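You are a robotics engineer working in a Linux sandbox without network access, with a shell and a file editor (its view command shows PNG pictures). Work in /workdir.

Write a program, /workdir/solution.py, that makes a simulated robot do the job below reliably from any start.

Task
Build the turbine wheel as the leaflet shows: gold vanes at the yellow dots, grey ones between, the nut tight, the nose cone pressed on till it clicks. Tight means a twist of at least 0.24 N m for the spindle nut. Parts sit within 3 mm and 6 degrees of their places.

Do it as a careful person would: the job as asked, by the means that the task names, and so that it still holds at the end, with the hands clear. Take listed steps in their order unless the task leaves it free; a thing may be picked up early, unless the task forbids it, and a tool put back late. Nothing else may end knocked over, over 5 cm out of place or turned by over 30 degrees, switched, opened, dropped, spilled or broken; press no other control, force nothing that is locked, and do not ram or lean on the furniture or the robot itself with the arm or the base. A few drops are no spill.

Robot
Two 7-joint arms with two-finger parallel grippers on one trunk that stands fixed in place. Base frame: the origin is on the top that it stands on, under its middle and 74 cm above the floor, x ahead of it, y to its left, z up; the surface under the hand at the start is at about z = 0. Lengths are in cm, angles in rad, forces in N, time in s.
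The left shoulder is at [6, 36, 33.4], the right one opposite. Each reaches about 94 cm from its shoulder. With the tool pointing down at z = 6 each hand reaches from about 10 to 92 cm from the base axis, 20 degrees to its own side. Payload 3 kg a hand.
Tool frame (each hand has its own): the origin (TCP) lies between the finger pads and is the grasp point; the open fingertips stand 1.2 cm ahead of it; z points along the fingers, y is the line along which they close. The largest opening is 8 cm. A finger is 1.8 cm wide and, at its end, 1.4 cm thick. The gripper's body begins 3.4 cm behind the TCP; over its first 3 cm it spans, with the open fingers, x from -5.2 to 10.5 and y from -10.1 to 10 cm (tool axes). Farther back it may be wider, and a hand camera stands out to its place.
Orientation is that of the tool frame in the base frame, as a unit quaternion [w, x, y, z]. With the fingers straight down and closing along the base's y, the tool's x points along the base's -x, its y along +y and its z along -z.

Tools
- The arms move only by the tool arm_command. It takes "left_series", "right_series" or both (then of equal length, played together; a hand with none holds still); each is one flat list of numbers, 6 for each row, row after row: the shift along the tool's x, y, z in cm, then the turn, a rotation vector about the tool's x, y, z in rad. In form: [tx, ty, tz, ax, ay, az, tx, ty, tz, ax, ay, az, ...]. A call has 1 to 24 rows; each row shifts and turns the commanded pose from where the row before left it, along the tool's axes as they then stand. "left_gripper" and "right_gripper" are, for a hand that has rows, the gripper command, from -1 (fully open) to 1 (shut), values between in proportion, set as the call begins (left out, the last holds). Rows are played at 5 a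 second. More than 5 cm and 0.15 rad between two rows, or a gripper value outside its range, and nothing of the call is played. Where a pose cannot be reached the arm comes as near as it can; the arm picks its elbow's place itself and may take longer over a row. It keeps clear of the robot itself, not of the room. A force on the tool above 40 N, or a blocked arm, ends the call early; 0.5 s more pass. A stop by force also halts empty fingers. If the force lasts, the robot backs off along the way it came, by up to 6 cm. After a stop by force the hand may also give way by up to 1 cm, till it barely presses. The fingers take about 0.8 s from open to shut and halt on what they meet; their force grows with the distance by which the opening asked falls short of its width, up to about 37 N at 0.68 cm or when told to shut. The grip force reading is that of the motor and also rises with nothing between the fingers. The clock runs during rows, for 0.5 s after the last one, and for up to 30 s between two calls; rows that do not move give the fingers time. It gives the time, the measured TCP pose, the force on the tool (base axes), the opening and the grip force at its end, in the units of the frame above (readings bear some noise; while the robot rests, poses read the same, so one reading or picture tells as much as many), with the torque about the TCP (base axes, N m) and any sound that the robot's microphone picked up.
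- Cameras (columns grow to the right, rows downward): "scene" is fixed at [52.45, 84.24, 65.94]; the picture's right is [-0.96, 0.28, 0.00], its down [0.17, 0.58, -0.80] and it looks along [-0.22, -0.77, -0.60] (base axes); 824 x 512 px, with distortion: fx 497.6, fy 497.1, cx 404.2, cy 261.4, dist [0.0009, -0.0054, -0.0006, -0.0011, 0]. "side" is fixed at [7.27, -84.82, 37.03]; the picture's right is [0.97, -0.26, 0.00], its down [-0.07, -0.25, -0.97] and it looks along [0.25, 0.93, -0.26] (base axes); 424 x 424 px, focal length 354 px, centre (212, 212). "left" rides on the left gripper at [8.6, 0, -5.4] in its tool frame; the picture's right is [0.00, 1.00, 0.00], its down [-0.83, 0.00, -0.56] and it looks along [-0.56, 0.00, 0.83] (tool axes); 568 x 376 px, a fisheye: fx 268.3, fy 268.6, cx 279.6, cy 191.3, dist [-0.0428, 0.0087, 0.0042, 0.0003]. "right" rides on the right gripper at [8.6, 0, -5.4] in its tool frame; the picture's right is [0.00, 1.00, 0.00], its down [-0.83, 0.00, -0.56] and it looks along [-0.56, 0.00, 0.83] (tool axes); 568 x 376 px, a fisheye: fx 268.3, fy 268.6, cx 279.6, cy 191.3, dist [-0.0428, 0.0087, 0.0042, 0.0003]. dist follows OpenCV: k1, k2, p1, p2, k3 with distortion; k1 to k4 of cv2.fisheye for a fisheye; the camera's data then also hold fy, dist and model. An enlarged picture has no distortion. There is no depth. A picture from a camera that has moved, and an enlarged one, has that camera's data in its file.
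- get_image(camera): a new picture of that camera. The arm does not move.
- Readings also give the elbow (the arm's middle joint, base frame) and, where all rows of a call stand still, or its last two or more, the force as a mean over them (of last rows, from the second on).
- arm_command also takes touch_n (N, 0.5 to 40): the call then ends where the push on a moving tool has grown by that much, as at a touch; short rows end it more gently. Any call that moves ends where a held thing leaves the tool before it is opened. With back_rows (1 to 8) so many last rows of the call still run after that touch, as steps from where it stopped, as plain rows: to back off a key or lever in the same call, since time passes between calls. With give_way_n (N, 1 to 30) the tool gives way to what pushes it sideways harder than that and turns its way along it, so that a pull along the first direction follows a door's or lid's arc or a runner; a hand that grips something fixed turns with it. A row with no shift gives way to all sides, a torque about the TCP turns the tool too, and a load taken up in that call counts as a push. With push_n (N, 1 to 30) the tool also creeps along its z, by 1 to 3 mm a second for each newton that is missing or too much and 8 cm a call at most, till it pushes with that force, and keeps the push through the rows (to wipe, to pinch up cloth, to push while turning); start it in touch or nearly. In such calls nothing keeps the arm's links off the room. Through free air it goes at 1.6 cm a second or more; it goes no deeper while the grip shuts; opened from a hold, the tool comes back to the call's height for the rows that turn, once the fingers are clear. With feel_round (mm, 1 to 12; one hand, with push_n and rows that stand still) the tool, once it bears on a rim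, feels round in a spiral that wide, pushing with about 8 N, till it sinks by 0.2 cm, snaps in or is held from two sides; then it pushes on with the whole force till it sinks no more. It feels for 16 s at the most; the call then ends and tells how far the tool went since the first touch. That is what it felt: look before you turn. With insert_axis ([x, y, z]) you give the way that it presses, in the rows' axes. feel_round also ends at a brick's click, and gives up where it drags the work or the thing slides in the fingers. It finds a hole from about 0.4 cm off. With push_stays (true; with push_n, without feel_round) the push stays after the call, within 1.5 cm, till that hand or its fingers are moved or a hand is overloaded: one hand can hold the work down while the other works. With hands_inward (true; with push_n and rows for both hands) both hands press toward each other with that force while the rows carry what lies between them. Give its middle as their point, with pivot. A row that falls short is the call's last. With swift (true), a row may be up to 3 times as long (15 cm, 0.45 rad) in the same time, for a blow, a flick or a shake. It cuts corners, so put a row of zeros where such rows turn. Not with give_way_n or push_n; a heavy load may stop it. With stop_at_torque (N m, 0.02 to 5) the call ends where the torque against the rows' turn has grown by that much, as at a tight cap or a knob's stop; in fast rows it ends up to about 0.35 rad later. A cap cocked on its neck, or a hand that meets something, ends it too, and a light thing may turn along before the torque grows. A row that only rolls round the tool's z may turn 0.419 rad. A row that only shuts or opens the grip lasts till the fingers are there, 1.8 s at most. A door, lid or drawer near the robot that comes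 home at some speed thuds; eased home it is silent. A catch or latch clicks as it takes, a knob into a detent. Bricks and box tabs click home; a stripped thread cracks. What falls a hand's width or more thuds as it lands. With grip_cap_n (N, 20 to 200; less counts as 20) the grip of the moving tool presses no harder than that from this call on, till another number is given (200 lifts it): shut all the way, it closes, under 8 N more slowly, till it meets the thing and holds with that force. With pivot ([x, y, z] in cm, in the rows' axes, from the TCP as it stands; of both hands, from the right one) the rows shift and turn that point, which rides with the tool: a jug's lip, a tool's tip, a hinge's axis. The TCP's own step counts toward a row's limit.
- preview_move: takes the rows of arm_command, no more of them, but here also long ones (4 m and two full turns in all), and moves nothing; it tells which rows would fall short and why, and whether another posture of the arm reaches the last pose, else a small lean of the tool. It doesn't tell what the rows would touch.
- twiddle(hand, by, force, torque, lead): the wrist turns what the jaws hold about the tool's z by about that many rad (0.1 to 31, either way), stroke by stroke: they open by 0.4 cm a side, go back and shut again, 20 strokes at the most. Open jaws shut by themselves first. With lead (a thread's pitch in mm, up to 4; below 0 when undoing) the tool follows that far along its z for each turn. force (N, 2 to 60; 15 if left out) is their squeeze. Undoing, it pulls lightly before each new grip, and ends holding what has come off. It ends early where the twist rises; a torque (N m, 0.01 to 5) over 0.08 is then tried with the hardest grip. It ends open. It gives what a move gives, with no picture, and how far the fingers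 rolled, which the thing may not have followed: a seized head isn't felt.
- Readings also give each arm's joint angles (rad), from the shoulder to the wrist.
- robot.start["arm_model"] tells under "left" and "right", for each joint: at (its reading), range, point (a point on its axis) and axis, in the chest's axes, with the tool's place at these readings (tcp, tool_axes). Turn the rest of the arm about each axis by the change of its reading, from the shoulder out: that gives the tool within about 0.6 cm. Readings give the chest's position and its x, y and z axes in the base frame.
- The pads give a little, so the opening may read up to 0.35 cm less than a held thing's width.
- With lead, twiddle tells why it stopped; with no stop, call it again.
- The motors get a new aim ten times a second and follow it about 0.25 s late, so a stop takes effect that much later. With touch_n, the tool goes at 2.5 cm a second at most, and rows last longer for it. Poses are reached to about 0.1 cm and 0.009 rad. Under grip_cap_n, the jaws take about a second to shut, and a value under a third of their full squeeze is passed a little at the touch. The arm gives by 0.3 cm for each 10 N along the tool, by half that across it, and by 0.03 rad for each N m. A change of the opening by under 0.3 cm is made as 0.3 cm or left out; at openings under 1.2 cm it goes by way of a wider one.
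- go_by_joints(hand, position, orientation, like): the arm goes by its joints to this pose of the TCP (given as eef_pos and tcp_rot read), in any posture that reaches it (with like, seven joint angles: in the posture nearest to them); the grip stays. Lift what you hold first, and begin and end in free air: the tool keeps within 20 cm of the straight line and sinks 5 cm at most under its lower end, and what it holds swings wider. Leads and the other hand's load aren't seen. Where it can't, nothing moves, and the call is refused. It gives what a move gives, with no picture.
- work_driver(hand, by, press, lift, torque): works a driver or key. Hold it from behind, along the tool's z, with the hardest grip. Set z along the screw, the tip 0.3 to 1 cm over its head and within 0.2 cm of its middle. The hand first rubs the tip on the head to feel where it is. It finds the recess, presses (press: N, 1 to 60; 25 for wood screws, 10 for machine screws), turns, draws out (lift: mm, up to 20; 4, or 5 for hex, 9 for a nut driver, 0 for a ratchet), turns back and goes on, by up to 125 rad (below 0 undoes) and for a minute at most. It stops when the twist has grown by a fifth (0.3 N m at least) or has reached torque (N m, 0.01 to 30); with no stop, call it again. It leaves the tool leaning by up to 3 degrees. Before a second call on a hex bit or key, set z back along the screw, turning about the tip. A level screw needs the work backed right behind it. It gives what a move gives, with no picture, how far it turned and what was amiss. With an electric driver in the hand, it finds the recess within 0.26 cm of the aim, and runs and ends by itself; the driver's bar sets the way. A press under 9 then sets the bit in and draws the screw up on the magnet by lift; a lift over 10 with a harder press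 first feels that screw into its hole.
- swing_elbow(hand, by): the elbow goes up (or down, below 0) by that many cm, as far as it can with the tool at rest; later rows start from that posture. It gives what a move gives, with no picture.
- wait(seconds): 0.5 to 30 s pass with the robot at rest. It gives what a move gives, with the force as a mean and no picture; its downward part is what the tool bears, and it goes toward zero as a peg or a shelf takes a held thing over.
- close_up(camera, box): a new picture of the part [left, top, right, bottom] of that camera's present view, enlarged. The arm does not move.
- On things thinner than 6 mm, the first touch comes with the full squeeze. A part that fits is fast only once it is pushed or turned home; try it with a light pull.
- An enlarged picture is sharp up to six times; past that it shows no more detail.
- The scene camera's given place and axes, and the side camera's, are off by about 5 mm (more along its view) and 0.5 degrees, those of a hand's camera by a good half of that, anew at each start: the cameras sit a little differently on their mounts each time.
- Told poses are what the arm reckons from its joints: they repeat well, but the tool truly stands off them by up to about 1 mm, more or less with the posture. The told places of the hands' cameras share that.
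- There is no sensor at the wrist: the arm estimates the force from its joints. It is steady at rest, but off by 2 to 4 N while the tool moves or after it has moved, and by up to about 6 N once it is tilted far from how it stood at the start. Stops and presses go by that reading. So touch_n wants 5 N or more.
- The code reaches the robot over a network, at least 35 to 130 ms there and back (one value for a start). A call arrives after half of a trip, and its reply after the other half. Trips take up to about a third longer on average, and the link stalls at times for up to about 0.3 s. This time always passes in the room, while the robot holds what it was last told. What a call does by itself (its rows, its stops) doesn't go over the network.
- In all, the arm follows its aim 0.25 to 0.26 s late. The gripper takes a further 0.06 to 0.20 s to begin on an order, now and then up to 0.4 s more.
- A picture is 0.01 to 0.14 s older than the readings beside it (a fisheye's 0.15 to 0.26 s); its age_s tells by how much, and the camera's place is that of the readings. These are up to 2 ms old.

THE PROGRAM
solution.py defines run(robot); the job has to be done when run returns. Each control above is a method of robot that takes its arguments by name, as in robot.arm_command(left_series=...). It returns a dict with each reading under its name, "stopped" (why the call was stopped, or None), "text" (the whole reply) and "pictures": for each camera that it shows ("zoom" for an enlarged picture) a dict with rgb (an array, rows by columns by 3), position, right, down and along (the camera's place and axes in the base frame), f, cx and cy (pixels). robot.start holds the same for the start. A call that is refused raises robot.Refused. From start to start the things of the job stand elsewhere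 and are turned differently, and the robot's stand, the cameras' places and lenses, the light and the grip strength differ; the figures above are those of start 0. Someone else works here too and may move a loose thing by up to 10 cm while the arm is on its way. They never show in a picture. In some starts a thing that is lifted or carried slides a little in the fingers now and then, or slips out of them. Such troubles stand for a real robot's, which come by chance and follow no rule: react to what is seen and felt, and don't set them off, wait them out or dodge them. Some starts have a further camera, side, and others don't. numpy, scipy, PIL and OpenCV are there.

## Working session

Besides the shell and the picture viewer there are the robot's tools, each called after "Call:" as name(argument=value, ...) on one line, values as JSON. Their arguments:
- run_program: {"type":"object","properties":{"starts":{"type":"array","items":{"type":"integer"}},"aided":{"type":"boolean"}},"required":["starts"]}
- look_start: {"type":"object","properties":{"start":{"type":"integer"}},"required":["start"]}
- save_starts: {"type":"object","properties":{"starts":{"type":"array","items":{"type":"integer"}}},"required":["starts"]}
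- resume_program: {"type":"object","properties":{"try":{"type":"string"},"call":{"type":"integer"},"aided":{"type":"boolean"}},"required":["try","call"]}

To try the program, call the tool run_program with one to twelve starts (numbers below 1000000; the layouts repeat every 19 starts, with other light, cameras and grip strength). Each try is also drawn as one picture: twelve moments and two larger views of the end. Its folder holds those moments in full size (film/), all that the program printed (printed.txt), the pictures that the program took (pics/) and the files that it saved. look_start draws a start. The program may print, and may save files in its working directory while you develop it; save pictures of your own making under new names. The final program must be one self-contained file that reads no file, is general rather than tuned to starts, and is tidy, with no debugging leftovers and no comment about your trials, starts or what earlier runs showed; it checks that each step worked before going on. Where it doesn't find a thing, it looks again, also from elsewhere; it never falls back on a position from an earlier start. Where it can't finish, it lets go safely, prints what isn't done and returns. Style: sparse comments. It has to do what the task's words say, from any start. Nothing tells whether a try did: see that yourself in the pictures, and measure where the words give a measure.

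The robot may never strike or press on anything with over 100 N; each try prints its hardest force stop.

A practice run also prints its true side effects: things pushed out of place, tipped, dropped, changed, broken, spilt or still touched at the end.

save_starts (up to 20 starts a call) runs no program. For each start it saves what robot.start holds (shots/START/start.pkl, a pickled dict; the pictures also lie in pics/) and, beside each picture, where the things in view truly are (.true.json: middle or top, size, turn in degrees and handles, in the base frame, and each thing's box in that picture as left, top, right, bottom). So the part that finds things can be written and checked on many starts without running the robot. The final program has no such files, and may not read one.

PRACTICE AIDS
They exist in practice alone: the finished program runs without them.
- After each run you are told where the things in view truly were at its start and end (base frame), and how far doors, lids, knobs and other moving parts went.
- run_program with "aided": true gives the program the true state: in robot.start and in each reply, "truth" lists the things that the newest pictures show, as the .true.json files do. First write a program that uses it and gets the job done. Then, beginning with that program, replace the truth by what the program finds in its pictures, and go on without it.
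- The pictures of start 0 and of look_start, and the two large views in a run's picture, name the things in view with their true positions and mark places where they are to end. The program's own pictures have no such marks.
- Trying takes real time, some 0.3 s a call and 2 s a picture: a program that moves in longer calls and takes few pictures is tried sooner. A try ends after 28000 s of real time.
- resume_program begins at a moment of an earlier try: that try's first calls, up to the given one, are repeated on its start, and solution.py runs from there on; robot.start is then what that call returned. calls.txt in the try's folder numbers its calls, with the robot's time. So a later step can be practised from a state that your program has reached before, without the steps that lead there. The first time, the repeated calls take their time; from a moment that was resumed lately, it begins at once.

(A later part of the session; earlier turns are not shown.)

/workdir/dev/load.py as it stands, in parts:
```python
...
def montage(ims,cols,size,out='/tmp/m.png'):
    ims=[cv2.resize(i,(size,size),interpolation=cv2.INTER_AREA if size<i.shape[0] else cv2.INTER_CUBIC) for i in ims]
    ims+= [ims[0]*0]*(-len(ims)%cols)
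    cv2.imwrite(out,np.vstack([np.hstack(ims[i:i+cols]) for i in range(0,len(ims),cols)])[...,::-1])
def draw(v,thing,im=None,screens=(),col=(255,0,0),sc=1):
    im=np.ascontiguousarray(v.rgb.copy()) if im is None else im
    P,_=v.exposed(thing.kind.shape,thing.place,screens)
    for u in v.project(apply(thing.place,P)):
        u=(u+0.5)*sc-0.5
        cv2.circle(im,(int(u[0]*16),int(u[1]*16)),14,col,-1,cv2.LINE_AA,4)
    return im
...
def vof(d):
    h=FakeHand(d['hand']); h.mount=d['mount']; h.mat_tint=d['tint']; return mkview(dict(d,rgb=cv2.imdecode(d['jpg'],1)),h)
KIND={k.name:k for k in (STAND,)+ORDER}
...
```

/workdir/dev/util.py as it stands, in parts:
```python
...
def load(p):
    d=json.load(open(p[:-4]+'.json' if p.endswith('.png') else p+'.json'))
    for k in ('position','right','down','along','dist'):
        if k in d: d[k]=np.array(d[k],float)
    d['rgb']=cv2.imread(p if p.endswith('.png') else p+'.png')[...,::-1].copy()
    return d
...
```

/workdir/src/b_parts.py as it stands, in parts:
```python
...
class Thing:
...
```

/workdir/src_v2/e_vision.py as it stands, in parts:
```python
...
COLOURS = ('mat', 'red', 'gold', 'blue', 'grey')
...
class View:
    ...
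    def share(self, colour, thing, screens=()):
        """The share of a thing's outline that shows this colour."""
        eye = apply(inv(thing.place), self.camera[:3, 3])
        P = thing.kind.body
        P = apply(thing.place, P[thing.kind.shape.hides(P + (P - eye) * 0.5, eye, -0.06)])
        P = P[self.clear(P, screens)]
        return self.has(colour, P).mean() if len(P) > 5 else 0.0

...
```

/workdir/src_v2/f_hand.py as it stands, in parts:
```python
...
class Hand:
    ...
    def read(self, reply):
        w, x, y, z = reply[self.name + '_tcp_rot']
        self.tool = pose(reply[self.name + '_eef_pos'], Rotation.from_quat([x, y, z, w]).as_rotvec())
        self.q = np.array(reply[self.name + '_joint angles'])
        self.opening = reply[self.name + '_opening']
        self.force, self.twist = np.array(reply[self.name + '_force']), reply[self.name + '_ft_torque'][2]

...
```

```bash
cd /workdir; grep -n "== screw_nut" -A70 runs/035_start31/trace.txt | cut -c1-200 | head -120
```

```text
791:== screw_nut ['right'] cpu 43
792-  t=783 r arm_com {'touch_n': 8} -> [37.52  0.13 13.23] F[2.5 1.2 0.5] M-0.05 o=4.37 g=0.1  
793-  t=848 r twiddle {'by': 31, 'force': 15, 'torque': 0.27, 'lead': 1.75} -> [37.52  0.01 12.54] F[ 0.7  0.8 -0.7] M-0.11 o=5.48 g=0.0  
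794-  t=914 r twiddle {'by': 31, 'force': 15, 'torque': 0.27, 'lead': 1.75} -> [37.53  0.02 12.13] F[0.8 0.5 0.3] M-0.17 o=5.48 g=0.1  
795-  t=952 r twiddle {'by': 31, 'force': 40, 'torque': 0.27, 'lead': 1.75} -> [37.51  0.03 12.16] F[ 0.5 -0.7  0.2] M0.01 o=5.48 g=0.1 STOP the twist at the wrist rose to the torque asked for 
796-  t=953 r arm_com {'right_gripper': -0.08749999999999991} -> [37.51  0.03 12.16] F[ 0.3 -0.8  0.2] M0.0 o=4.37 g=0.1  
797-  t=955 r arm_com {} -> [37.45  0.1  12.33] F[ 1.5 -0.3  0. ] M-0.03 o=4.37 g=0.1  
798-  t=956 r arm_com {} -> [37.47  0.09 12.34] F[ 2.   0.3 -0.2] M-0.09 o=4.37 g=0.0  
799-  t=957 r arm_com {'right_gripper': 1.0} -> [37.49  0.09 12.33] F[ 2.5  0.3 -0.4] M-0.12 o=3.55 g=26.1  
800-  t=960 r arm_com {} -> [37.52  0.12 12.31] F[ 1.  -0.1 -0.1] M0.02 o=3.51 g=25.4  
801-  t=961 r arm_com {'right_gripper': -0.08749999999999991} -> [37.51  0.11 12.41] F[-0.1  0.1 -1. ] M-0.23 o=4.33 g=0.1  
802-  t=962 r arm_com {} -> [37.47  0.07 12.34] F[ 2.7 -1.   1. ] M0.1 o=4.33 g=0.0  
803-  t=964 r arm_com {'right_gripper': 1.0} -> [37.48  0.07 12.34] F[ 2.9 -0.3  0.8] M0.1 o=3.55 g=25.7  
804-  t=966 r arm_com {} -> [37.5   0.12 12.34] F[2.  1.3 1.1] M-0.05 o=3.51 g=25.9  
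805-  t=968 r arm_com {'right_gripper': -0.08749999999999991} -> [37.5   0.12 12.33] F[1.5 1.2 1.1] M-0.13 o=4.33 g=0.1  
806-  t=969 r arm_com {} -> [37.49  0.12 12.33] F[0.5 0.7 0.1] M-0.16 o=4.33 g=0.0  
807-  t=971 r arm_com {'right_gripper': 1.0} -> [37.47  0.12 12.33] F[ 1.   1.5 -2.7] M-0.14 o=3.55 g=26.0  
808-  t=974 r arm_com {} -> [37.5   0.07 12.41] F[ 1.   0.8 -0.6] M-0.02 o=3.51 g=25.8  
809-  t=976 r arm_com {'right_gripper': -0.08749999999999991} -> [37.5   0.07 12.4 ] F[ 0.1  1.7 -0.2] M0.03 o=4.33 g=0.1  
810-  t=988 r twiddle {'by': 31, 'force': 40, 'torque': 0.27, 'lead': 1.75} -> [37.51  0.08 12.39] F[ 1.5  0.5 -0.9] M-0.1 o=5.44 g=0.0 STOP the twist at the wrist rose to the torque asked for 
811-  t=989 r arm_com {'right_gripper': -0.08749999999999991} -> [37.51  0.08 12.38] F[ 1.8  0.7 -1. ] M-0.1 o=4.37 g=0.0  
812-  t=990 r arm_com {} -> [37.51  0.09 12.39] F[ 1.7 -0.2  0.3] M-0.17 o=4.37 g=0.1  
813-  t=991 r arm_com {} -> [37.51  0.09 12.39] F[ 1.   1.3 -0.4] M-0.15 o=4.37 g=0.1  
814-  t=993 r arm_com {'right_gripper': 1.0} -> [37.49  0.08 12.38] F[ 1.4  0.9 -0.4] M-0.21 o=3.55 g=25.5  
815-  t=995 r arm_com {} -> [37.51  0.14 12.37] F[1.5 0.3 0.8] M0.07 o=3.51 g=25.1  
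816-  t=996 r arm_com {'right_gripper': -0.08749999999999991} -> [37.51  0.14 12.37] F[1.3 0.4 1.1] M-0.03 o=4.33 g=0.0  
817-  t=998 r arm_com {} -> [37.51  0.15 12.38] F[ 1.6  0.3 -1.4] M-0.15 o=4.33 g=0.0  
818-  t=999 r arm_com {'right_gripper': 1.0} -> [37.48  0.14 12.37] F[ 1.7  0.1 -1.1] M-0.21 o=3.55 g=26.1  
819-  t=1002 r arm_com {} -> [37.51  0.1  12.36] F[ 1.2  0.  -1. ] M0.11 o=3.51 g=26.8  
820-  t=1003 r arm_com {'right_gripper': -0.08749999999999991} -> [37.51  0.1  12.35] F[ 0.5  0.2 -0.9] M-0.1 o=4.33 g=0.1  
821-  t=1004 r arm_com {} -> [37.5   0.11 12.36] F[2.  0.7 1.4] M-0.04 o=4.33 g=0.1  
822-  t=1006 r arm_com {'right_gripper': 1.0} -> [37.49  0.1  12.35] F[2.2 0.7 1.5] M-0.09 o=3.55 g=25.7  
823-  t=1008 r arm_com {} -> [37.51  0.15 12.34] F[ 1.6 -0.1 -1.2] M0.13 o=3.51 g=26.4  
824-  t=1010 r arm_com {'right_gripper': -0.08749999999999991} -> [37.51  0.14 12.34] F[ 1.4 -0.1 -1.6] M-0.06 o=4.33 g=0.0  
825-  t=1022 r twiddle {'by': 31, 'force': 40, 'torque': 0.27, 'lead': 1.75} -> [37.53  0.17 12.33] F[ 1.2 -0.7  0.4] M-0.12 o=5.44 g=0.0 STOP the twist at the wrist rose to the torque asked for 
826-  t=1023 r arm_com {'right_gripper': -0.08749999999999991} -> [37.53  0.17 12.33] F[ 1.  -0.4  0.4] M-0.11 o=4.33 g=0.0  
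827-  t=1024 r arm_com {} -> [37.49  0.07 12.3 ] F[0.5 0.2 0.3] M-0.12 o=4.33 g=0.1  
828-  t=1025 r arm_com {} -> [37.5   0.07 12.32] F[1.1 0.8 0.2] M-0.17 o=4.33 g=0.0  
829-  t=1027 r arm_com {'right_gripper': 1.0} -> [37.5   0.07 12.31] F[0.9 1.  0.3] M-0.14 o=3.55 g=25.4  
830-  t=1029 r arm_com {} -> [37.51  0.06 12.3 ] F[-0.1  0.5  1.2] M0.05 o=3.51 g=26.6  
831-  t=1030 r arm_com {'right_gripper': -0.08749999999999991} -> [37.51  0.06 12.29] F[0.3 1.2 1.1] M-0.11 o=4.33 g=0.0  
832-  t=1031 r arm_com {} -> [37.51  0.06 12.3 ] F[-0.4 -0.6  0.4] M-0.11 o=4.33 g=0.2  
833-  t=1033 r arm_com {'right_gripper': 1.0} -> [37.5   0.07 12.3 ] F[-0.6 -0.5  0.4] M-0.17 o=3.55 g=26.0  
834-  t=1035 r arm_com {} -> [37.52  0.1  12.29] F[ 0.1 -0.8  0.8] M0.13 o=3.51 g=25.3  
835-  t=1036 r arm_com {'right_gripper': -0.08749999999999991} -> [37.52  0.1  12.29] F[-0.4 -0.5  0.4] M-0.18 o=4.33 g=0.1  
836-  t=1038 r arm_com {} -> [37.5   0.07 12.35] F[ 0.9  0.1 -0.9] M-0.16 o=4.33 g=0.1  
837-  t=1039 r arm_com {'right_gripper': 1.0} -> [37.5   0.07 12.35] F[ 1.   0.1 -0.5] M-0.12 o=3.55 g=25.5  
838-  t=1042 r arm_com {} -> [37.51  0.07 12.34] F[ 0.  -0.5  0.4] M0.06 o=3.51 g=26.0  
839-  t=1042 r arm_com {'right_gripper': -0.08749999999999991} -> [37.51  0.07 12.33] F[ 1.  -0.4 -0.5] M-0.1 o=4.33 g=0.2  
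840-  t=1055 r twiddle {'by': 31, 'force': 40, 'torque': 0.27, 'lead': 1.75} -> [37.52  0.09 12.32] F[ 1.1  0.7 -0.2] M0.03 o=5.37 g=0.1 STOP the twist at the wrist rose to the torque asked for 
841-  t=1056 r arm_com {'right_gripper': -0.08749999999999991} -> [37.52  0.09 12.32] F[ 0.9  0.6 -0.3] M0.03 o=4.37 g=0.2  
842-  t=1057 r arm_com {} -> [37.51  0.1  12.31] F[ 1.1 -0.6  0.9] M-0.06 o=4.37 g=0.1  
843-  t=1058 r arm_com {} -> [37.5   0.12 12.33] F[ 0.5 -0.1 -0.5] M-0.16 o=4.37 g=0.0  
844-  t=1060 r arm_com {'right_gripper': 1.0} -> [37.5   0.11 12.32] F[ 0.7  0.  -0.2] M-0.26 o=3.55 g=25.7  
845-  t=1062 r arm_com {} -> [37.52  0.1  12.32] F[ 1.7 -0.4  0. ] M0.18 o=3.51 g=25.0  
846-  t=1063 r arm_com {'right_gripper': -0.08749999999999991} -> [37.52  0.1  12.31] F[ 1.1  0.3 -0.2] M-0.02 o=4.33 g=0.1  
847-  t=1064 r arm_com {} -> [37.51  0.11 12.31] F[2.  0.4 0.2] M-0.01 o=4.33 g=0.0  
848-  t=1066 r arm_com {'right_gripper': 1.0} -> [37.5   0.11 12.31] F[2.1 1.  0.2] M-0.1 o=3.55 g=26.0  
849-  t=1068 r arm_com {} -> [37.51  0.09 12.31] F[0.6 0.2 0.6] M0.13 o=3.51 g=25.8  
850-  t=1069 r arm_com {'right_gripper': -0.08749999999999991} -> [37.52  0.1  12.3 ] F[1.1 1.1 0.5] M-0.1 o=4.33 g=0.1  
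851-  t=1070 r arm_com {} -> [37.51  0.11 12.33] F[ 0.7 -0.5  0.5] M-0.17 o=4.33 g=0.1  
852-  t=1072 r arm_com {'right_gripper': 1.0} -> [37.5   0.1  12.34] F[0.4 0.  0.4] M-0.26 o=3.55 g=26.2  
853-  t=1074 r arm_com {} -> [37.52  0.09 12.33] F[1.  0.4 0.9] M0.11 o=3.51 g=25.5  
854-  t=1075 r arm_com {'right_gripper': -0.08749999999999991} -> [37.51  0.09 12.33] F[0.8 0.6 0.7] M-0.12 o=4.33 g=0.0  
855-  t=1076 r arm_com {} -> [37.48  0.06 17.6 ] F[ 1.9  0.4 -0.7] M-0.18 o=4.33 g=0.0  
856-== inspect ['right', 'nut'] cpu 43
857-  t=1077 r arm_com {'right_gripper': -1.0} -> [37.48  0.06 17.59] F[ 2.   0.3 -0.8] M-0.17 o=7.99 g=0.1  
858-  t=1078 r wait {'seconds': 0.5} -> [37.48  0.06 17.59] F[ 1.9  0.2 -0.5] M-0.18 o=7.99 g=0.1  
859- view 71 f=483 tool-aim [ 0.02   0.025  0.018  0.     0.    -0.006]
860-   fit stand score 0.66 off [ 0.007  0.015  0.003  0.001  0.001 -0.   ]
861-   locate nut score 0.66 off [-0.003 -0.014  0.032 -0.01   0.006  0.   ]
```

```bash
cd /workdir; for d in runs/035_* runs/033_*; do echo -n "$d: "; grep -A200 "== screw_nut" $d/trace.txt | grep -m3 "gripper': 1.0" | sed 's/.* \([lr]\) arm_com.*g=/\1 /' | tr '\n' ' '; echo -n " | "; for h in l r; do grep " $h arm_com.*gripper': 1.0" $d/trace.txt | head -4 | sed 's/.*g=//' | tr '\n' ' '; echo -n "/ "; done; echo; done; ls runs/035_start31; tail -5 runs/035_start31/calls.txt; grep -n twiddle runs/035_start31/calls.txt | cut -c1-400
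```

```text
runs/035_start20: l 25.4   l 25.1   l 25.6    | 25.0   25.0   25.9   24.5   / 25.2   18.2   25.0   24.6   / 
runs/035_start21: l 31.3   l 31.1   l 30.8    | 30.9   31.2   31.3   31.4   / 31.0   31.1   30.5   30.7   / 
runs/035_start22: l 32.7   l 32.9   l 32.6    | 33.2   32.7   32.6   33.1   / 23.7   33.0   33.2   32.9   / 
runs/035_start23: l 28.3   l 27.7   l 27.5    | 27.7   27.9   22.4   28.1   / 28.6   27.9   28.1   28.2   / 
runs/035_start24: r 26.8   r 26.7   r 27.0    | 26.9   27.2   26.9   27.0   / 27.0   26.5   27.3   26.7   / 
runs/035_start25:  | 22.1   21.7   21.7   21.9   / 22.5   22.0   22.2   21.8   / 
runs/035_start26: l 34.8   l 35.1   l 35.0    | 34.7   35.0   35.2   35.0   / 34.8   34.2   35.2   35.2   / 
runs/035_start28: r 34.8   r 35.6   r 35.0    | 35.5   34.6   35.3   34.4   / 35.6   34.7   35.1   34.9   / 
runs/035_start29: r 29.0   r 28.4   r 29.4    | 28.7   29.1   28.8   29.5   / 28.8   28.8   28.5   29.0   / 
runs/035_start31: r 26.1   r 25.7   r 26.0    | 26.3   26.0   25.5   26.0   / 26.2   26.1   25.9   26.0   / 
runs/035_start32: l 31.9   l 32.2   l 31.6    | 31.9   31.8   31.9   32.3   / 32.1   31.7   31.8   32.4   / 
runs/035_start33: r 41.2   r 40.6   r 41.2    | 40.9   40.7   41.2   41.6   / 41.4   40.9   41.0   40.8   / 
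runs/033_start26:  | 35.1   35.3   35.1   34.8   / 35.1   34.9   34.9   34.7   / 
runs/033_start27: r 44.4   r 43.6   r 43.9    | 44.1   43.8   44.0   44.8   / 44.1   44.2   43.4   44.0   / 
runs/033_start30: r 30.8   r 31.3   r 30.9    | 30.6   31.5   30.5   30.5   / 31.5   30.6   30.9   30.5   / 
runs/033_start32:  | 31.8   / 31.8   31.9   32.3   / 
runs/033_start33:  | 41.1   41.4   40.7   40.4   / 41.4   41.1   41.0   41.0   / 
runs/033_start34: r 40.4   r 40.7   r 40.9    | 40.9   40.9   40.8   40.4   / 41.0   40.5   40.9   41.0   / 
calls.txt
film
film.png
hops.pkl
pics
printed.txt
solution.py
states.pkl
trace.txt
views.pkl
631 1077.4 s arm_command
632 1078.5 s wait
633 1078.6 s close_up
634 1081.0 s go_by_joints
635 1083.9 s go_by_joints
568:568 847.7 s twiddle
569:569 914.4 s twiddle
570:570 951.7 s twiddle
585:585 988.2 s twiddle
600:600 1022.0 s twiddle
615:615 1055.1 s twiddle
```

```bash
cd /workdir; cat > /tmp/a.py <<'E'
exec(open('/workdir/dev/load.py').read())
D=pickle.load(open('/workdir/runs/035_start25/views.pkl','rb'))
v=vof(D[62]); im=np.ascontiguousarray(v.rgb.copy())
f=D[62]['fits'][1]
t=Thing(KIND[f[1]],f[3])
built=[Thing(KIND[n],p) for n,p in D[62]['built']]
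print(v.share('grey',t,built),[v.share(c,t,built) for c in COLOURS])
draw(v,t,im)
pal=np.array([[0,128,0],[255,0,0],[255,200,0],[0,0,255],[160,160,160],[0,0,0]],np.uint8)
D2=pickle.load(open('/workdir/runs/035_start31/views.pkl','rb'))
montage([im,pal[v.colour],vof(D2[71]).rgb],3,520)
E
python3 /tmp/a.py
```

```text
0.4649859943977591 [np.float64(0.5238095238095238), np.float64(0.0), np.float64(0.0), np.float64(0.011204481792717087), np.float64(0.4649859943977591)]
```

View /tmp/m.png

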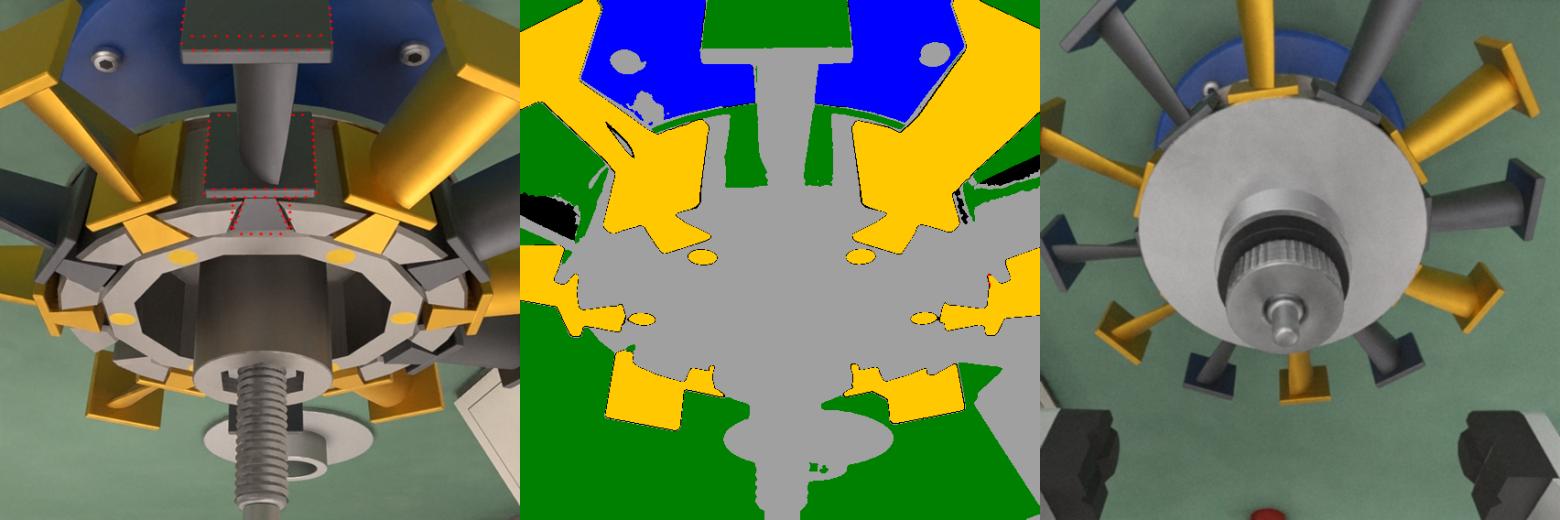

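```bash
cd /workdir; cat > solution.py <<'E'
import numpy as np
def nut(robot):
    r=robot.get_image(camera='right')
    t=r['truth']; t=t['things'] if isinstance(t,dict) else t
    o=[x for x in t if 'nut' in str(x.get('name',''))]
    if not o:
        r=robot.get_image(camera='scene')
        t=r['truth']; t=t['things'] if isinstance(t,dict) else t
        o=[x for x in t if 'nut' in str(x.get('name',''))]
    return [{k:v for k,v in x.items() if k not in('box','size')} for x in o] or [x.get('name') for x in t]
def run(robot):
    print(nut(robot))
    for i,(f,tq) in enumerate([(15,0.05),(15,0.05),(15,0.08),(40,0.12),(40,0.16),(40,0.2),(40,0.24),(40,0.27),(40,0.32),(40,0.4),(60,0.6),(60,1.0)]):
        r=robot.twiddle(hand='right',by=31 if i<2 else 6,force=f,torque=tq,lead=1.75)
        print(f,tq,r['time'],r['stopped'],r['right_eef_pos'])
        if i in(0,7,9,11): print(r['text'])
        print('   ',nut(robot))
E
```

```text
(no output)
```

Call:
resume_program(try="035_start31", call=569, aided=true)

```text
start 31: the program ran to its end; ended at 1141 s after 38 calls; force stops 1, the hardest at 40 N; side effects: none; picture: runs/036_start31/film.png
truly, at the start (base frame, cm): brass sleeve middle [31.1, 35.3, 0.8], turned -71.0 degrees; turbine disc middle [55.7, 31.4, 2.1], turned -152.0 degrees; gold turbine vane middle [18.3, 8.2, 1.1], turned 90.0 degrees; grey turbine vane middle [29.5, 16.3, 1.1], turned 94.0 degrees; gold turbine vane middle [23.8, 17.1, 1.1], turned -101.0 degrees; grey turbine vane middle [43.6, 11.4, 1.1], turned 66.0 degrees; gold turbine vane middle [33.2, 28.2, 1.1], turned 96.0 degrees; grey turbine vane middle [36.6, 15.6, 1.1], turned 71.0 degrees; gold turbine vane middle [25.9, -7.9, 1.1], turned -89.0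 degrees; grey turbine vane middle [22.2, -16.3, 1.1], turned -69.0 degrees; gold turbine vane middle [30.9, -12.2, 1.1], turned -99.0 degrees; grey turbine vane middle [36.9, -17.7, 1.1], turned -81.0 degrees; gold turbine vane middle [24.8, -28.6, 1.1], turned -25.0 degrees; grey turbine vane middle [34.8, -27.5, 1.1], turned -87.0 degrees; cover plate middle [51.8, -35.0, 1.0], turned -3.0 degrees; thick washer middle [45.2, -11.4, 0.5], turned -2.0 degrees
truly, at the end (base frame, cm): brass sleeve middle [37.5, 0.0, 4.8], turned -107.0 degrees; turbine disc middle [37.5, 0.0, 7.6], turned -150.0 degrees; gold turbine vane middle [31.6, 3.4, 6.9], turned 150.0 degrees; grey turbine vane middle [44.3, 0.0, 6.9], turned 0.0 degrees; gold turbine vane middle [37.5, -6.8, 6.9], turned -90.0 degrees; grey turbine vane middle [40.9, -5.9, 6.9], turned -60.0 degrees; gold turbine vane middle [31.6, -3.4, 6.9], turned -150.0 degrees; grey turbine vane middle [40.9, 5.9, 6.9], turned 60.0 degrees; gold turbine vane middle [43.5, 3.4, 6.9], turned 29.0 degrees; grey turbine vane middle [34.1, 6.0, 6.9], turned 120.0 degrees; gold turbine vane middle [37.5, 6.9, 6.9], turned 90.0 degrees; grey turbine vane middle [30.6, 0.0, 6.9], turned -180.0 degrees; gold turbine vane middle [43.4, -3.4, 6.9], turned -30.0 degrees; grey turbine vane middle [34.1, -5.9, 6.9], turned -120.0 degrees; cover plate middle [37.5, 0.1, 9.0], turned 52.0 degrees; thick washer middle [37.6, 0.1, 10.4], turned 135.0 degrees
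.2, 31.6, 65.7]
right_eef_pos: [37.51, 0.02, 12.25]
right_tcp_rot: [0.001, 0.303, 0.953, -0.001]
right_force: [-0.1, 0.7, 1.6]
right_mean force: [-0.06, 0.56, 1.63]
right_ft_torque: [-0.15, 0.03, -0.03]
right_opening: 5.48
right_finger_force: 0.0
right_joint angles: [0.651, 0.185, 0.192, 2.471, -0.084, 0.492, 1.529]
right_elbow: [16.01, -26.4, 63.0]
chest position: [0.01, -0.01, 33.4]
chest axes: [[1.0, 0.0, 0.0], [0.0, 1.0, 0.0], [0.0, 0.0, 1.0]]
fingers rolled: 6.004
strokes: 5
    ['brass sleeve', 'turbine disc', 'gold turbine vane', 'grey turbine vane', 'gold turbine vane', 'grey turbine vane', 'gold turbine vane', 'grey turbine vane', 'gold turbine vane', 'grey turbine vane', 'gold turbine vane', 'grey turbine vane', 'gold turbine vane', 'grey turbine vane', 'cover plate', 'thick washer']
60 0.6 1110.4 the force on the tool passed its limit at 40 N (the readings are from after the stop); the commanded pose is now the measured one [37.51, 0.05, 12.22]
    ['brass sleeve', 'turbine disc', 'gold turbine vane', 'grey turbine vane', 'gold turbine vane', 'grey turbine vane', 'gold turbine vane', 'grey turbine vane', 'gold turbine vane', 'grey turbine vane', 'gold turbine vane', 'grey turbine vane', 'gold turbine vane', 'grey turbine vane', 'cover plate', 'thick washer']
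60 1.0 1140.5 None [37.45, -0.03, 12.37]
time: 1140.5
left_eef_pos: [21.43, 82.34, 45.73]
left_tcp_rot: [0.077, -0.22, 0.964, 0.125]
left_force: [0.7, -0.8, 1.4]
left_mean force: [0.67, -0.75, 1.41]
left_ft_torque: [0.04, -0.08, -0.09]
left_opening: 7.99
left_finger_force: 0.0
left_joint angles: [-1.218, -0.401, -0.028, 2.253, -0.014, 0.995, -0.791]
left_elbow: [4.09, 31.6, 65.7]
right_eef_pos: [37.45, -0.03, 12.37]
right_tcp_rot: [-0.004, -0.393, 0.919, 0.003]
right_force: [0.7, 0.4, 0.2]
right_mean force: [0.64, 0.33, 0.35]
right_ft_torque: [-0.04, 0.31, -0.15]
right_opening: 5.44
right_finger_force: 0.1
right_joint angles: [0.449, 0.19, 0.384, 2.471, -0.129, 0.501, 0.133]
right_elbow: [16.81, -27.39, 63.01]
chest position: [0.01, -0.01, 33.4]
chest axes: [[1.0, 0.0, 0.0], [0.0, 1.0, 0.0], [0.0, 0.0, 1.0]]
stops so far: 1, the hardest at 40 N
fingers rolled: 6.004
strokes: 3
    ['brass sleeve', 'turbine disc', 'gold turbine vane', 'grey turbine vane', 'gold turbine vane', 'grey turbine vane', 'gold turbine vane', 'grey turbine vane', 'gold turbine vane', 'grey turbine vane', 'gold turbine vane', 'grey turbine vane', 'gold turbine vane', 'grey turbine vane', 'cover plate', 'thick washer']
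```

```bash
cd /workdir; grep -v "^left_\|^chest\|brass sleeve\|^right_\(joint\|elbow\|mean\|tcp\)" runs/036_start31/printed.txt | cut -c1-300; ls runs/036_start31 runs/036_start31/pics | head -30; grep -rl nut runs/03[0-4]*/printed.txt; grep -h -i "nut" runs/034*/printed.txt | head; cat runs/034_start27/solution.py | tail -40
```

```text
15 0.05 940.9 the twist at the wrist rose to the torque asked for [37.5, 0.02, 12.2]
time: 940.9
right_eef_pos: [37.5, 0.02, 12.2]
right_force: [1.0, -0.1, 0.6]
right_ft_torque: [0.03, 0.28, 0.01]
right_opening: 5.48
right_finger_force: 0.0
fingers rolled: 1.134
strokes: 3
stopped: the twist at the wrist rose to the torque asked for
15 0.05 954.3 the twist at the wrist rose to the torque asked for [37.49, 0.02, 12.19]
15 0.08 981.8 the twist at the wrist rose to the torque asked for [37.49, 0.05, 12.12]
40 0.12 994.7 the twist at the wrist rose to the torque asked for [37.48, 0.06, 12.12]
40 0.16 1006.9 the twist at the wrist rose to the torque asked for [37.47, 0.07, 12.12]
40 0.2 1019.6 the twist at the wrist rose to the torque asked for [37.45, 0.08, 12.12]
40 0.24 1032.2 the twist at the wrist rose to the torque asked for [37.41, 0.12, 12.12]
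40 0.27 1044.8 the twist at the wrist rose to the torque asked for [37.4, 0.14, 12.13]
time: 1044.8
right_eef_pos: [37.4, 0.14, 12.13]
right_force: [1.8, -0.5, -0.8]
right_ft_torque: [-0.02, 0.2, -0.02]
right_opening: 5.44
right_finger_force: 0.0
fingers rolled: 0.017
strokes: 2
stopped: the twist at the wrist rose to the torque asked for
40 0.32 1057.6 the twist at the wrist rose to the torque asked for [37.4, 0.15, 12.1]
40 0.4 1092.5 None [37.51, 0.02, 12.25]
time: 1092.5
right_eef_pos: [37.51, 0.02, 12.25]
right_force: [-0.1, 0.7, 1.6]
right_ft_torque: [-0.15, 0.03, -0.03]
right_opening: 5.48
right_finger_force: 0.0
fingers rolled: 6.004
strokes: 5
60 0.6 1110.4 the force on the tool passed its limit at 40 N (the readings are from after the stop); the commanded pose is now the measured one [37.51, 0.05, 12.22]
60 1.0 1140.5 None [37.45, -0.03, 12.37]
time: 1140.5
right_eef_pos: [37.45, -0.03, 12.37]
right_force: [0.7, 0.4, 0.2]
right_ft_torque: [-0.04, 0.31, -0.15]
right_opening: 5.44
right_finger_force: 0.1
stops so far: 1, the hardest at 40 N
fingers rolled: 6.004
strokes: 3
runs/036_start31:
calls.txt
film
film.png
pics
printed.txt
solution.py

runs/036_start31/pics:
626_right.json
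626_right.png
627_scene.json
627_scene.png
629_right.json
629_right.png
630_scene.json
630_scene.png
632_right.json
632_right.png
633_scene.json
633_scene.png
635_right.json
635_right.png
636_scene.json
636_scene.png
638_right.json
638_right.png
639_scene.json
639_scene.png
641_right.json
runs/033_start26/printed.txt
runs/033_start32/printed.txt
runs/033_start33/printed.txt
        DEPTH[0]-=1
        if DEPTH[0]==0:
            v.rec['fits'].append((what,_NAMES[id(shape)],guess.copy(),r.place.copy(),r.score)); log(f'   {what} {_NAMES[id(shape)]} score {r.score:.2f} off',offset(guess,r.place))
    return g
_wrap(View,'fit',_fit('fit'),_in); _wrap(View,'locate',_fit('locate'),_in)
_detect=detect
def detect(view,kinds,upset=()):
    DEPTH[0]+=1; r=_detect(view,kinds,upset); DEPTH[0]-=1
    log('   detect',view.n,[(t.kind.name,*t.middle[:2].round(1).tolist())+(() if t.upright else ('FALLEN',)) for t in r]); return r
def _cs(h,goal):
    t=h.robot.preview_move(**h.rows(goal,2))['text']
    if 'every row is in reach' not in t: log('  PREVIEW',h.name,'q',h.q,'goal',goal[:3,3],t[:400])
    return 'every row is in reach' in t
Hand.can_slide=_cs
_wrap(Hand,'go',None,lambda h,r: log(f'  go {h.name} cost {r.cost:.2f} q',r.posture,'park',[i for i,p in enumerate(PARKS) if p is r.park]))
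for _n in ('take','fit_in','set_aside','make_room','calibrate','inspect','screw_nut','press_cone','fetch','withdraw'):
    if hasattr(Job,_n): _wrap(Job,_n,None,lambda s,*a,_n=_n,**k: log('==',_n,[getattr(x,'name',None) or (x.thing.kind.name,x.reach.hand.name,x.thing.middle[:2],round(lean_of(x.path[-1]),2),round(x.grip.width,2)) for x in a if hasattr(x,'name') or hasattr(x,'thing')],'cpu',round(time.process_time())))
_wrap(Bench,'survey',lambda s,r: log('stand',s.room.built[0].place[:2,3],np.degrees(yaw_of(s.room.built[0].place)),[offset(MOUNT,h.mount) for h in s.hands]))
_si=Setback.__init__
def _sb(self,*a): log('!! SETBACK',*a); _si(self,*a)
Setback.__init__=_sb
_run=run
def run(robot):
    try: _run(robot)
    except Exception: print(traceback.format_exc()[-1500:]); log(traceback.format_exc())
    finally: pickle.dump(VIEWS,open('views.pkl','wb')); pickle.dump(STATES,open('states.pkl','wb')); pickle.dump(HOPS,open('hops.pkl','wb'))

def _run(robot):
    h=Hand('right',robot); h.aim=h.tool
    def nut(tag):
        r=robot.get_image(camera='scene'); t=[x for x in r['truth'] if 'nut' in x['name']] if isinstance(r['truth'],list) else [x for x in r['truth']['things'] if 'nut' in x['name']]
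        print(tag,[(x['yaw'],x['centre'][2]) for x in t],'z',round(h.tool[2,3],2),'M',h.twist)
    nut('start')
    for i in range(2):
        r=h.call('twiddle',hand='right',by=31,force=40,torque=0.26,lead=1.75); h.aim=h.tool
        print(r['time'],r['stopped'],'|',r['text'][-260:].replace('\n',' ') if i==0 else ''); nut('twiddle')
    mid=at_height(h.aim,12.35); h.slide(mid)
    for turn,span in ((0.1,0.3),(0.1,0.3),(0.05,0.15),(0.05,0.15),(0.1,0.6),(0.1,0.6)):
        h.slide(mid@flat(0,0,0,-span),turn=0.4); h.jaws(0); m0=h.twist
        r=h.slide(mid@flat(0,0,0,span),turn=turn); m=h.twist; h.jaws(4.35); nut(f'stroke {turn} {span} before {m0} gripped {m} {(r["stopped"] or "")[:30]}')
```

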